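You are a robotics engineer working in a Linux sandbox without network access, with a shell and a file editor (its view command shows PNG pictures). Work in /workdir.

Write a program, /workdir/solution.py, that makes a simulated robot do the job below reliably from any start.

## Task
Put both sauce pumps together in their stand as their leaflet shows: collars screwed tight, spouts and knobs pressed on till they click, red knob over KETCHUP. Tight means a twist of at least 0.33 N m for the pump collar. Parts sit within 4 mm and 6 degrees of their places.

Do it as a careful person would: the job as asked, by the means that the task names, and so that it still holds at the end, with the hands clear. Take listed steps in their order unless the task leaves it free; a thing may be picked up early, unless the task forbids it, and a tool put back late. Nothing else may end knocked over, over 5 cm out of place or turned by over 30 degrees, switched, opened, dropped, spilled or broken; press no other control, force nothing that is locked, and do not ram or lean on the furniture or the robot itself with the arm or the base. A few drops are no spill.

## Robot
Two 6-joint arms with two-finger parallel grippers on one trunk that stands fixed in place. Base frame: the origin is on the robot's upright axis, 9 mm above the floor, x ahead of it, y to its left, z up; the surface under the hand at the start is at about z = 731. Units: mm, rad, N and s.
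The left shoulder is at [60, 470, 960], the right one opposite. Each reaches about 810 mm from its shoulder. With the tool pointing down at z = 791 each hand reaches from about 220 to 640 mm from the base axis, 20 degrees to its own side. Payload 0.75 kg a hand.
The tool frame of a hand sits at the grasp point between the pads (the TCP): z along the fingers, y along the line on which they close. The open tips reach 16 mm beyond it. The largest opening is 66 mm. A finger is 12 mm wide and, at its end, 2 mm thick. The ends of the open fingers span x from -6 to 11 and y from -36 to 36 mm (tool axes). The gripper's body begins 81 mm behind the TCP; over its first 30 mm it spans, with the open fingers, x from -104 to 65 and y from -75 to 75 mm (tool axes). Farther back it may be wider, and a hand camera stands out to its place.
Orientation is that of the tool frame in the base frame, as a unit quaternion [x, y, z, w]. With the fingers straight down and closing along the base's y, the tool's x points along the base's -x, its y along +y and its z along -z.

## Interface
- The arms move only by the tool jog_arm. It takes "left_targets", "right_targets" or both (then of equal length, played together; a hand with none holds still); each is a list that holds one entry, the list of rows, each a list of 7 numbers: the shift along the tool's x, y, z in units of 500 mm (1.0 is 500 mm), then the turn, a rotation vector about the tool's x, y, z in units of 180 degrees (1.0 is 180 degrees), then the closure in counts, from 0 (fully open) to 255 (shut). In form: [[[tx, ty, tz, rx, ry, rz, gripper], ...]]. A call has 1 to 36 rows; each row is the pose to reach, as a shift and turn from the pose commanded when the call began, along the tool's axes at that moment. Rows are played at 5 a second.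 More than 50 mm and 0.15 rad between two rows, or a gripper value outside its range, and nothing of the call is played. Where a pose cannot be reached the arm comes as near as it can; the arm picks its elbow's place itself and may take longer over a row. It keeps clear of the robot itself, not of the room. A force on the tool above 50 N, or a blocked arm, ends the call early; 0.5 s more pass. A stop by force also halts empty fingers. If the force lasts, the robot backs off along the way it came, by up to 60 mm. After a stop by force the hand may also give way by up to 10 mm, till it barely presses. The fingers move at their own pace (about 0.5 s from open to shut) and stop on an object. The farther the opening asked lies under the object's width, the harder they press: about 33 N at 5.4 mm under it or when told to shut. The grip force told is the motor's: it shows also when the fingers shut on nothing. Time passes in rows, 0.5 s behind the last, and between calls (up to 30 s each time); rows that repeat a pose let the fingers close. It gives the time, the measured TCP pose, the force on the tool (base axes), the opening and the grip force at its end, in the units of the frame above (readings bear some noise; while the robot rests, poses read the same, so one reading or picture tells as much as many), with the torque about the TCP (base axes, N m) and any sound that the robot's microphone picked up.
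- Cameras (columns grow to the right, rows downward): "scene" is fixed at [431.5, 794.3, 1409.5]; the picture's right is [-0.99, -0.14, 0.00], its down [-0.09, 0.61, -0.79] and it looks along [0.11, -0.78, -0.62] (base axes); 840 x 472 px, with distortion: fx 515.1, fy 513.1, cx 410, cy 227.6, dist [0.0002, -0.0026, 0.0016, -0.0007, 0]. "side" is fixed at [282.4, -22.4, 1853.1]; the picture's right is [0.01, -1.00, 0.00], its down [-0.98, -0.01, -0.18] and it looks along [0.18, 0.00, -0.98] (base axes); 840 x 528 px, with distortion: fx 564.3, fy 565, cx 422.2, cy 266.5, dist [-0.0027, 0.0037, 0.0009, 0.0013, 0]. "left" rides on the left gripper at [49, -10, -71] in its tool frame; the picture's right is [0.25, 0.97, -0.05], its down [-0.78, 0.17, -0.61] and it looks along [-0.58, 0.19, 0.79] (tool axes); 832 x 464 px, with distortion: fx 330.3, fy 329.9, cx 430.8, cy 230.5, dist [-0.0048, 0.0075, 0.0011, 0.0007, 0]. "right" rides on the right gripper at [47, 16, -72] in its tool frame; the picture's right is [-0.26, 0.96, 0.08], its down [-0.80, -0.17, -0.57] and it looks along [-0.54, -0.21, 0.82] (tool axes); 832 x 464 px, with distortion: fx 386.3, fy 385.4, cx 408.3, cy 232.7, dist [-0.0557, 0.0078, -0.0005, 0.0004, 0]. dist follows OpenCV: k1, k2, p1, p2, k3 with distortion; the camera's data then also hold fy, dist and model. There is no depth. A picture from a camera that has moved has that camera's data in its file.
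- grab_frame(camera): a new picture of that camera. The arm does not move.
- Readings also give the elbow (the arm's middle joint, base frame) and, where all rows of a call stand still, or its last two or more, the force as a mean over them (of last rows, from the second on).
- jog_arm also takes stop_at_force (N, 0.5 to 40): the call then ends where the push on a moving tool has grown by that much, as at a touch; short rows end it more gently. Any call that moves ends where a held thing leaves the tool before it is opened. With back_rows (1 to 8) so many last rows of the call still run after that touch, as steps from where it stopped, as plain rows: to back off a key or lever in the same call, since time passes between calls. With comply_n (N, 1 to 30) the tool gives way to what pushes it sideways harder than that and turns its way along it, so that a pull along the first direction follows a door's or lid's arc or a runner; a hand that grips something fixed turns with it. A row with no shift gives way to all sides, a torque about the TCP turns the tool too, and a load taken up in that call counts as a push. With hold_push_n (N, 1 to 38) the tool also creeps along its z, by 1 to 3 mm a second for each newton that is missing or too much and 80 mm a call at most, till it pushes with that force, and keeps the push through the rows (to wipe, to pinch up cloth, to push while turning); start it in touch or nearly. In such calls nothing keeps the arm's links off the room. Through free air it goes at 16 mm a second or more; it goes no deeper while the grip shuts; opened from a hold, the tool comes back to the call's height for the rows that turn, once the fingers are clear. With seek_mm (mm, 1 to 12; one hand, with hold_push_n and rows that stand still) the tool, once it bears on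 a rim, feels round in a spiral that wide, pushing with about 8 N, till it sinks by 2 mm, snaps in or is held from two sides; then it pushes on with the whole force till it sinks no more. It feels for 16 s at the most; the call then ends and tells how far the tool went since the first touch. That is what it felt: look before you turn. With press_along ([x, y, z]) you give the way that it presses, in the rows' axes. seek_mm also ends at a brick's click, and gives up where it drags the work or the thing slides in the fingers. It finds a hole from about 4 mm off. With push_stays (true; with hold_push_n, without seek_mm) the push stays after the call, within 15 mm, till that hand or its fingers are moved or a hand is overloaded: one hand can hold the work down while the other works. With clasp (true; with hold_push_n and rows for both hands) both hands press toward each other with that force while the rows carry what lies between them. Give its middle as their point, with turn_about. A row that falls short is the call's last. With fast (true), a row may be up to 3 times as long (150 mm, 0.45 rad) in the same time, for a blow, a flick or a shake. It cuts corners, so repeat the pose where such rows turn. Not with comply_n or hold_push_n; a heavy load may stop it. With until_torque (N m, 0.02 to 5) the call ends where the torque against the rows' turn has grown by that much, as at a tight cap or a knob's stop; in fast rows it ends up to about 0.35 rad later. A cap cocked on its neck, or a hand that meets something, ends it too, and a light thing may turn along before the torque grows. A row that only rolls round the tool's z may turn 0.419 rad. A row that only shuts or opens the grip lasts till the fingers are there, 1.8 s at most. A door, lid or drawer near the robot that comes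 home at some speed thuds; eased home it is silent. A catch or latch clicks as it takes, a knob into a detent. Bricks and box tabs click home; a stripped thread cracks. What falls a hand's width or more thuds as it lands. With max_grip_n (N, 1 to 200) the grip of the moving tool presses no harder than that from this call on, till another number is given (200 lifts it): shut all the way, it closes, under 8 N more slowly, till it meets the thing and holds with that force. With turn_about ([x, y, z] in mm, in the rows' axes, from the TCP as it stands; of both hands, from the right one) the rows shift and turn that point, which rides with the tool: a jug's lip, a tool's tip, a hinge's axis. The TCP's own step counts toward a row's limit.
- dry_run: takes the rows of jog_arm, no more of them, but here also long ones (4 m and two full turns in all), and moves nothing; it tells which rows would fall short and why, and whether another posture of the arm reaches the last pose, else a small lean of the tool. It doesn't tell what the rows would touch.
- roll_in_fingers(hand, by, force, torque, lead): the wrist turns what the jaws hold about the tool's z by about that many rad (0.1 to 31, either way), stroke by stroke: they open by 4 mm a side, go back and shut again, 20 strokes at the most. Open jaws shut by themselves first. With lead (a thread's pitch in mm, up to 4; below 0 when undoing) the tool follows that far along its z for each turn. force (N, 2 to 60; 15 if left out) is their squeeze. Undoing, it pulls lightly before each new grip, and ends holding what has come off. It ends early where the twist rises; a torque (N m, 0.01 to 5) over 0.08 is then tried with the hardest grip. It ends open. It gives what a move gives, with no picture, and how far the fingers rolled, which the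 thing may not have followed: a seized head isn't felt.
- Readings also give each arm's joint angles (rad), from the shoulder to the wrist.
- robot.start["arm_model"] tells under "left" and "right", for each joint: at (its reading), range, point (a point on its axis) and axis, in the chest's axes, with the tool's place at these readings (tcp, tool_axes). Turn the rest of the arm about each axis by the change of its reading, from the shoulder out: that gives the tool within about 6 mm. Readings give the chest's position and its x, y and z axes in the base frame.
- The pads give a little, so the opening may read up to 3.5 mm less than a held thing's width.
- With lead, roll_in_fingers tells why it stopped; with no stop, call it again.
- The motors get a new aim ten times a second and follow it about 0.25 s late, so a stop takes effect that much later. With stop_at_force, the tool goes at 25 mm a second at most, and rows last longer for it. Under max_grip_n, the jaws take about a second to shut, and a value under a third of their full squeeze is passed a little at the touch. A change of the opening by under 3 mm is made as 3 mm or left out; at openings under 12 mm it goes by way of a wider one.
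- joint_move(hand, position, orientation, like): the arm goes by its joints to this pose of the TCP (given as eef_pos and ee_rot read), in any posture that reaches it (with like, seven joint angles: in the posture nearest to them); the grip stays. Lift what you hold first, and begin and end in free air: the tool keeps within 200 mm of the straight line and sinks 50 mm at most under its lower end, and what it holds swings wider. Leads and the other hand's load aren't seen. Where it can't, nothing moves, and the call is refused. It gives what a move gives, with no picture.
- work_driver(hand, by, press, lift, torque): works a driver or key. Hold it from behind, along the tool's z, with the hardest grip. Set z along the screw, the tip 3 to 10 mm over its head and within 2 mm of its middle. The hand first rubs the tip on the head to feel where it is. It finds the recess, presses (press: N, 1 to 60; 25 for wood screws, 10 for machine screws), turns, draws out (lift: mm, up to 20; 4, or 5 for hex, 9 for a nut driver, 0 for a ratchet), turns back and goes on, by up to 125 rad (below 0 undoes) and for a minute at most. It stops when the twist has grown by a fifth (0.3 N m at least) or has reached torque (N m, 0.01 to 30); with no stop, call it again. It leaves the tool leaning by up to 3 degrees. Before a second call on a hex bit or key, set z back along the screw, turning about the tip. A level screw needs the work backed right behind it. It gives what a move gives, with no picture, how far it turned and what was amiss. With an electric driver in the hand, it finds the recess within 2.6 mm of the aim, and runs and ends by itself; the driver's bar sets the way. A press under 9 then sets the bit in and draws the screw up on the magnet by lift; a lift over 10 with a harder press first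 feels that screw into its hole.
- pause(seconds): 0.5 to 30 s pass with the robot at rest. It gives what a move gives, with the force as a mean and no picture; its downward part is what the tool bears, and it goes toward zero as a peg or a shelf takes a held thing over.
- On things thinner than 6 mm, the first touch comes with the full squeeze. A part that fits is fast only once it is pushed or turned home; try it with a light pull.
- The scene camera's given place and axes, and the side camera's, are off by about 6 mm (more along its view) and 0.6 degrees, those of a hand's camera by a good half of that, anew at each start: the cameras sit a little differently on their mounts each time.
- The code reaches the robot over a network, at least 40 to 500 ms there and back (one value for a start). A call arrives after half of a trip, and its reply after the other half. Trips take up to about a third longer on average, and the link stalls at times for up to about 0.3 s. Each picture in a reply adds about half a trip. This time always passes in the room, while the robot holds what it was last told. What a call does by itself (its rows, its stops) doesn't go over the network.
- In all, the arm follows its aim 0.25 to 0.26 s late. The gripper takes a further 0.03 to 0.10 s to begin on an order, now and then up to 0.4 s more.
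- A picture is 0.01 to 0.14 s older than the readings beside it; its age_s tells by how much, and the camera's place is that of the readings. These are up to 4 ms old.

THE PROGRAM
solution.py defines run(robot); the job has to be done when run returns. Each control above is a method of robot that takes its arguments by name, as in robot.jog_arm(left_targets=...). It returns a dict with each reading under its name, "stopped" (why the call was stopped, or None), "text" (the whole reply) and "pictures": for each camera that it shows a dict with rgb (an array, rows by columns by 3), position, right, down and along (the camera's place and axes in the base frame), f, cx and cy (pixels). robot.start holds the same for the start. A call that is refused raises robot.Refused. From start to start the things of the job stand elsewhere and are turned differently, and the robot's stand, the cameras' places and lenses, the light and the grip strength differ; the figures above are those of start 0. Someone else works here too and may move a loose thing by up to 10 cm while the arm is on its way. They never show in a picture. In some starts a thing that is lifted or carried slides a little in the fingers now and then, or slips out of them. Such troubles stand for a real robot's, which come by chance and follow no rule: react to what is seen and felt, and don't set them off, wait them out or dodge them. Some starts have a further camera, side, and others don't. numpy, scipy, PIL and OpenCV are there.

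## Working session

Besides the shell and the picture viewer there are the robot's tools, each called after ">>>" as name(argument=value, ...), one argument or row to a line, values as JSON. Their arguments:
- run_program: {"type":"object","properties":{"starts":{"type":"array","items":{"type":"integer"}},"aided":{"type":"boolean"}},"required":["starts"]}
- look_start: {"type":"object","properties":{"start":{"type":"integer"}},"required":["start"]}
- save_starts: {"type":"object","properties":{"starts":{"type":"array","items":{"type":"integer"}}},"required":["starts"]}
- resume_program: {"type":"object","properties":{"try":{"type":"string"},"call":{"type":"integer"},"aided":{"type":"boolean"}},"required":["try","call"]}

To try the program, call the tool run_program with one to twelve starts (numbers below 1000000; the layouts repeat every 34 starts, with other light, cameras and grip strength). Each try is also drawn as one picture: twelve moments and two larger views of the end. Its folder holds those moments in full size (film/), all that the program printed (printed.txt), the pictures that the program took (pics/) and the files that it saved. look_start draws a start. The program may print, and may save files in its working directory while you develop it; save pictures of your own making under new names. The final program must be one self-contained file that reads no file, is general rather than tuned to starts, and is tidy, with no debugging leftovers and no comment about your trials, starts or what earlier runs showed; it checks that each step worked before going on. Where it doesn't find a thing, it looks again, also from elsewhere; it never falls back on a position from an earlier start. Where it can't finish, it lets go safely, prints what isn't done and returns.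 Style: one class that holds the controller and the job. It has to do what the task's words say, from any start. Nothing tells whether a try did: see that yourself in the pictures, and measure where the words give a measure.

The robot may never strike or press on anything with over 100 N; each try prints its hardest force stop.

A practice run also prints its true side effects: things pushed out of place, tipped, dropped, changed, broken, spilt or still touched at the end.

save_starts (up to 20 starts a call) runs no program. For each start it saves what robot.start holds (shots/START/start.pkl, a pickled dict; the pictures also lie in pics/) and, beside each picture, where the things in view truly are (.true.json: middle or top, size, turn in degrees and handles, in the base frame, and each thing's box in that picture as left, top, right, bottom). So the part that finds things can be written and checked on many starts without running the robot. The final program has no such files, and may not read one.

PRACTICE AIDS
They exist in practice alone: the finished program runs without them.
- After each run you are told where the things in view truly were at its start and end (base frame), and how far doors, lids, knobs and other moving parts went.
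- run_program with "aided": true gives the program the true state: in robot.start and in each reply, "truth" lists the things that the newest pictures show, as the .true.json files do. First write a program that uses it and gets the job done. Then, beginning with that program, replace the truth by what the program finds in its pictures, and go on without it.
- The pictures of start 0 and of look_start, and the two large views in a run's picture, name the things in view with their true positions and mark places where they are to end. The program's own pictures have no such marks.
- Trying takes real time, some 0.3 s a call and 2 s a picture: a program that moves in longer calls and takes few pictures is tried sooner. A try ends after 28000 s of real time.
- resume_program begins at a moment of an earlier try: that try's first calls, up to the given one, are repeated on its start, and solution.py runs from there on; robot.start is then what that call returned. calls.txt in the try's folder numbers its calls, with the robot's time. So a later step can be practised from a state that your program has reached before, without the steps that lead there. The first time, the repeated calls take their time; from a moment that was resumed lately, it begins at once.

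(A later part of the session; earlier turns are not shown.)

View /workdir/v/a.png

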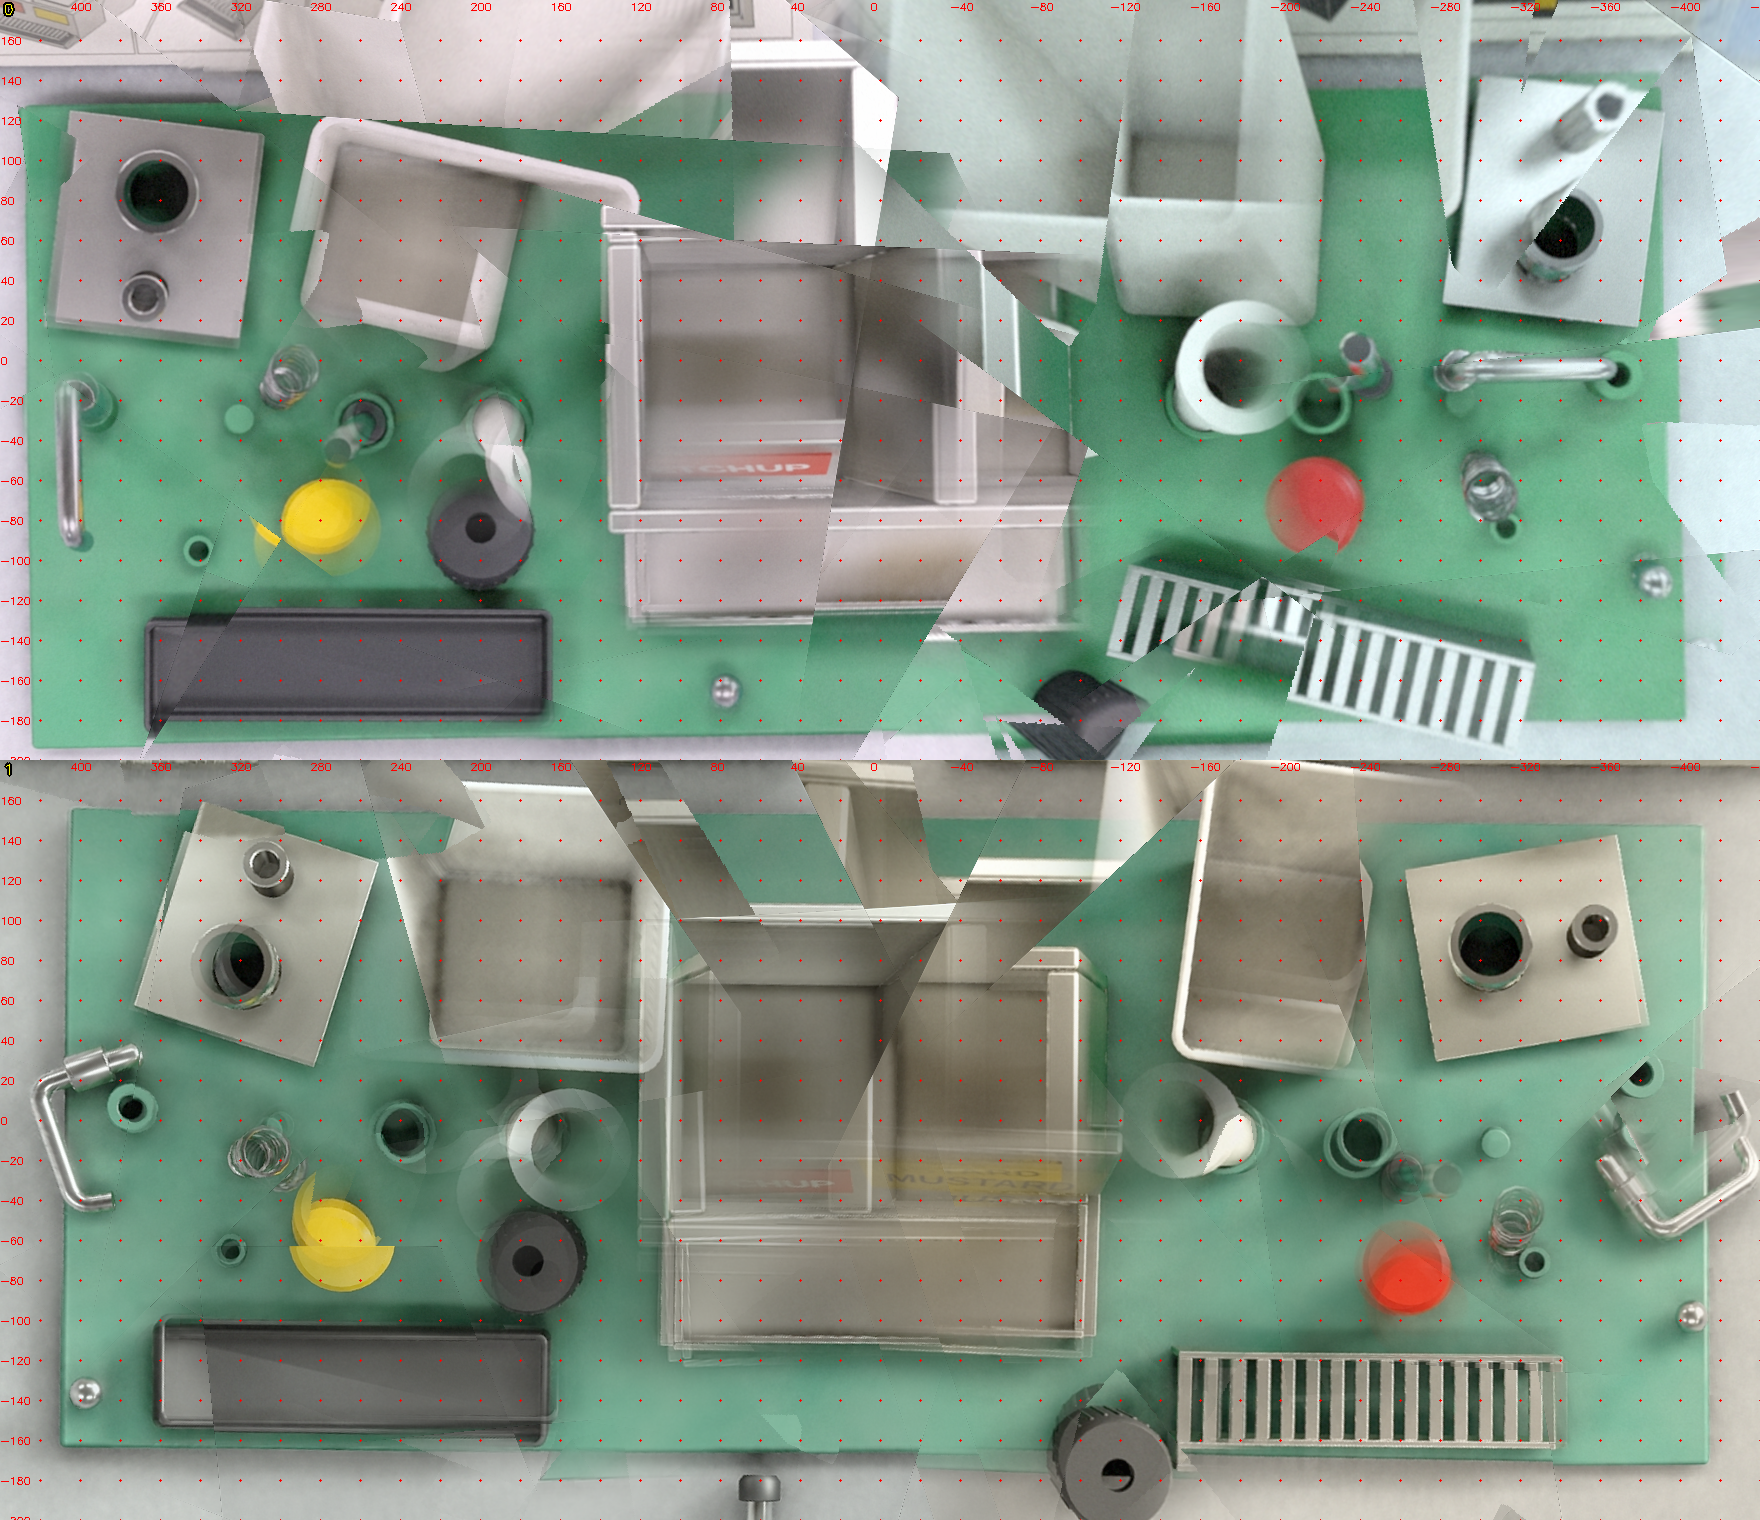

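```bash
cd /workdir && ls -la . tools v runs && wc -l tools/*.py && cat tools/kin.py
```

```text
.:
total 44
drwxr-xr-x  9 agent agent 4096 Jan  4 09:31 .
drwxr-xr-x 22 root  root  4096 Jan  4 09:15 ..
drwx------  3 agent agent 4096 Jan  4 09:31 .cache
drwxr-xr-x  2 agent agent 4096 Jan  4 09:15 pics
drwxr-xr-x 15 agent agent 4096 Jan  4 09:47 runs
drwxr-xr-x 36 agent agent 4096 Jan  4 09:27 shots
-rw-r--r--  1 agent agent 2055 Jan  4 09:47 solution.py
drwxr-xr-x  3 agent agent 4096 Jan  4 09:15 start0
drwxr-xr-x  3 agent agent 4096 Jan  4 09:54 tools
drwxr-xr-x  2 agent agent 4096 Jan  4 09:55 v

runs:
total 60
drwxr-xr-x 15 agent agent 4096 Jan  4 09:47 .
drwxr-xr-x  9 agent agent 4096 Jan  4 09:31 ..
drwxr-xr-x  3 agent agent 4096 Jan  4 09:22 002_start1
drwxr-xr-x  4 agent agent 4096 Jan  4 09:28 004_start0
drwxr-xr-x  4 agent agent 4096 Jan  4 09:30 005_start0
drwxr-xr-x  4 agent agent 4096 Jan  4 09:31 005_start1
drwxr-xr-x  4 agent agent 4096 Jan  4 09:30 005_start2
drwxr-xr-x  4 agent agent 4096 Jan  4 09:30 005_start3
drwxr-xr-x  4 agent agent 4096 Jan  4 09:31 005_start4
drwxr-xr-x  4 agent agent 4096 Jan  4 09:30 005_start5
drwxr-xr-x  4 agent agent 4096 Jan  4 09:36 006_start3
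drwxr-xr-x  4 agent agent 4096 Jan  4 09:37 006_start6
drwxr-xr-x  4 agent agent 4096 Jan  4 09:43 007_start6
drwxr-xr-x  4 agent agent 4096 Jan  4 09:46 008_start6
drwxr-xr-x  4 agent agent 4096 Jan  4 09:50 009_start6

tools:
total 64
drwxr-xr-x 3 agent agent  4096 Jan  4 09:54 .
drwxr-xr-x 9 agent agent  4096 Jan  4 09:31 ..
drwxr-xr-x 2 agent agent  4096 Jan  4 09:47 __pycache__
-rw-r--r-- 1 agent agent  4588 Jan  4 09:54 ba.py
-rw-r--r-- 1 agent agent 10960 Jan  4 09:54 geo.py
-rw-r--r-- 1 agent agent   314 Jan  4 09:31 glenv.sh
-rw-r--r-- 1 agent agent  4480 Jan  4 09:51 kin.py
-rw-r--r-- 1 agent agent  1962 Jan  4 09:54 measure0.py
-rw-r--r-- 1 agent agent   671 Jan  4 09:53 scales.json
-rw-r--r-- 1 agent agent  1007 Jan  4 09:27 sheet.py
-rw-r--r-- 1 agent agent   431 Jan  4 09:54 show.py
-rw-r--r-- 1 agent agent   829 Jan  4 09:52 zoom.py

v:
total 285880
drwxr-xr-x 2 agent agent      4096 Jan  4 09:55 .
drwxr-xr-x 9 agent agent      4096 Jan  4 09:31 ..
-rw-r--r-- 1 agent agent   3527192 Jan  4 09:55 a.png
-rw-r--r-- 1 agent agent 137523860 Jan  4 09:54 scenes.pkl
-rw-r--r-- 1 agent agent 137533587 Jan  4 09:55 scenes1.pkl
-rw-r--r-- 1 agent agent   3307876 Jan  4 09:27 top0.png
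-rw-r--r-- 1 agent agent   3481950 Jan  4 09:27 top1.png
-rw-r--r-- 1 agent agent   3246146 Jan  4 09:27 top2.png
-rw-r--r-- 1 agent agent   3249246 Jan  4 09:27 top3.png
-rw-r--r-- 1 agent agent    842943 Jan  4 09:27 top4.png
   61 tools/ba.py
  129 tools/geo.py
   72 tools/kin.py
   30 tools/measure0.py
   20 tools/sheet.py
    7 tools/show.py
   18 tools/zoom.py
  337 total
import numpy as np, pickle
from scipy.spatial.transform import Rotation as Rot
SIDE={'left':1.0,'right':-1.0}
LO=np.array([-3.05,-1.81,0.035,-3.05,-1.83,-3.05]);HI=np.array([3.05,1.22,3.1,3.05,2.19,3.05])
def rx(a):c,s=np.cos(a),np.sin(a);return np.array([[1,0,0],[0,c,-s],[0,s,c]])
def ry(a):c,s=np.cos(a),np.sin(a);return np.array([[c,0,s],[0,1,0],[-s,0,c]])
def rz(a):c,s=np.cos(a),np.sin(a);return np.array([[c,-s,0],[s,c,0],[0,0,1]])
def pose(R=np.eye(3),p=(0,0,0)):
    T=np.eye(4);T[:3,:3]=R;T[:3,3]=p;return T
def inv(T):return pose(T[:3,:3].T,-T[:3,:3].T@T[:3,3])
def app(T,X):return np.asarray(X)@T[:3,:3].T+T[:3,3]
def q_of(h,j):
    s=-SIDE[h];return np.array([s*j[0],j[1],j[3],s*j[4],j[5],s*j[6]])
def fk(h,q):
    R=rz(q[0])@ry(q[1]);p=np.array([60,470*SIDE[h],960.])+R@[60,0,300]
    R=R@ry(q[2]-np.pi/2);p=p+R[:,0]*300
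    R=R@rx(q[3])@ry(q[4])@rx(q[5]);p=p+R[:,0]*199.7
    return pose(R@ry(np.pi/2),p)
def ik(h,T):
    w=T[:3,3]-199.7*T[:3,2]-[60,470*SIDE[h],960.];d=np.linalg.norm(w);U=np.hypot(60,300)
    if d>602 or d<150:return None
    q0=np.arctan2(w[1],w[0]);bend=np.arccos((d*d-U*U-9e4)/(600*U))
    q1=np.arctan2(np.hypot(w[0],w[1]),w[2])-np.arctan2(300*np.sin(bend),U+300*np.cos(bend))-np.arctan(.2)
    q2=bend+np.arctan(.2)
    M=(rz(q0)@ry(q1+q2-np.pi/2)).T@T[:3,:3]@ry(-np.pi/2)
    q=np.array([q0,q1,q2,np.arctan2(M[1,0],-M[2,0]),np.arccos(np.clip(M[0,0],-1,1)),np.arctan2(M[0,1],M[0,2])])
    return q if np.all(q>LO+.03) and np.all(q<HI-.03) else None
def read(r,h):return pose(Rot.from_quat(r[h+'_ee_rot']).as_matrix(),r[h+'_eef_pos'])
def campose(p):
    u,_,v=np.linalg.svd(np.array([p['right'],p['down'],p['along']]).T);return pose(u@v,p['position'])
def proj(p,C,X):
    c=app(inv(C),X);x=c[...,0]/c[...,2];y=c[...,1]/c[...,2];k1,k2,p1,p2,k3=p['dist'];r2=x*x+y*y
    g=1+k1*r2+k2*r2*r2
    return np.stack([p['f']*(x*g+2*p1*x*y+p2*(r2+2*x*x))+p['cx'],p['fy']*(y*g+p1*(r2+2*y*y)+2*p2*x*y)+p['cy']],-1)
class Bot:
    def __init__(s,robot):
        s.robot=robot;s.r=robot.start;s.cmd={h:read(s.r,h) for h in SIDE};s.g={h:0 for h in SIDE};s.log=[]
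        s.mount={h:inv(read(s.r,h))@campose(s.r['pictures'][h]) for h in SIDE} if s.r['pictures'] else None
    def rows(s,h,Ts,g=None,**kw):
        if g is not None:s.g[h]=g
        for k in range(0,len(Ts),36):
            I=inv(s.cmd[h]);rows=[]
            for T in Ts[k:k+36]:
                D=I@T;rows.append([float(x) for x in (*(D[:3,3]/500),*(Rot.from_matrix(D[:3,:3]).as_rotvec()/np.pi),s.g[h])])
            s.r=s.robot.jog_arm(**{h+'_targets':[rows]},**kw);s.cmd[h]=T
            if s.r['stopped']:
                print('STOP',s.r['stopped'],[l for l in s.r['text'].split('\n') if not l.startswith(('left_','right_','chest','time'))],s.r[h+'_eef_pos']);s.cmd[h]=read(s.r,h);break
        return s.r
    def jmove(s,h,T,g=None):
        a=ik(h,s.cmd[h]);b=ik(h,T)
        for n in range(1,200):
            Ts=[fk(h,a+(b-a)*k/n) for k in range(n+1)]
            if all(np.linalg.norm(A[:3,3]-B[:3,3])<45 and Rot.from_matrix(A[:3,:3].T@B[:3,:3]).magnitude()<.14 for A,B in zip(Ts,Ts[1:])):break
        return s.rows(h,Ts[1:]+Ts[-1:]*4,g)
    def lin(s,h,T,g=None,step=30,**kw):
        A=s.cmd[h];d=T[:3,3]-A[:3,3];rv=Rot.from_matrix(A[:3,:3].T@T[:3,:3]).as_rotvec()
        n=max(1,int(np.ceil(max(np.linalg.norm(d)/step,np.linalg.norm(rv)/.14))))
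        return s.rows(h,[pose(A[:3,:3]@Rot.from_rotvec(rv*k/n).as_matrix(),A[:3,3]+d*k/n) for k in range(1,n+1)],g,**kw)
    def shot(s,c,tag=''):
        r=s.robot.grab_frame(camera=c);s.log.append(dict(cam=c,tag=tag,pic=r['pictures'][c],r={k:v for k,v in {**s.r,**r}.items() if k not in('pictures','text')},cmd=dict(s.cmd)))
        return r
    def save(s):pickle.dump(s.log,open('log.pkl','wb'))
BODY=np.array([[x,y,z] for x in(-104,65) for y in(-75,75) for z in(-81,-150)]+[[0,y,16] for y in(-36,36)]+[[0,0,-230]],float)
def view(b,h,target,dist,az,el,floor,up=0.25):
    d=np.array([np.cos(el)*np.cos(az),np.cos(el)*np.sin(az),-np.sin(el)]);best=None;q0=ik(h,b.cmd[h])
    for roll in np.arange(0,6.28,.1):
        C=pose(rz(az)@ry(np.pi/2+el)@rz(roll)@rx(-up),np.array(target)-dist*d);T=C@inv(b.mount[h]);q=ik(h,T)
        if q is None or q[4]<.35 or abs(q[3])>1.7:continue
        if min(app(fk(h,q0+(q-q0)*t),BODY)[:,2].min() for t in np.linspace(0.1,1,10))<floor:continue
        c=np.abs(q-q0).sum()*.5+abs(q[3])+abs(q[5])*.3
        if best is None or c<best[0]:best=(c,T)
    return None if best is None else best[1]
```

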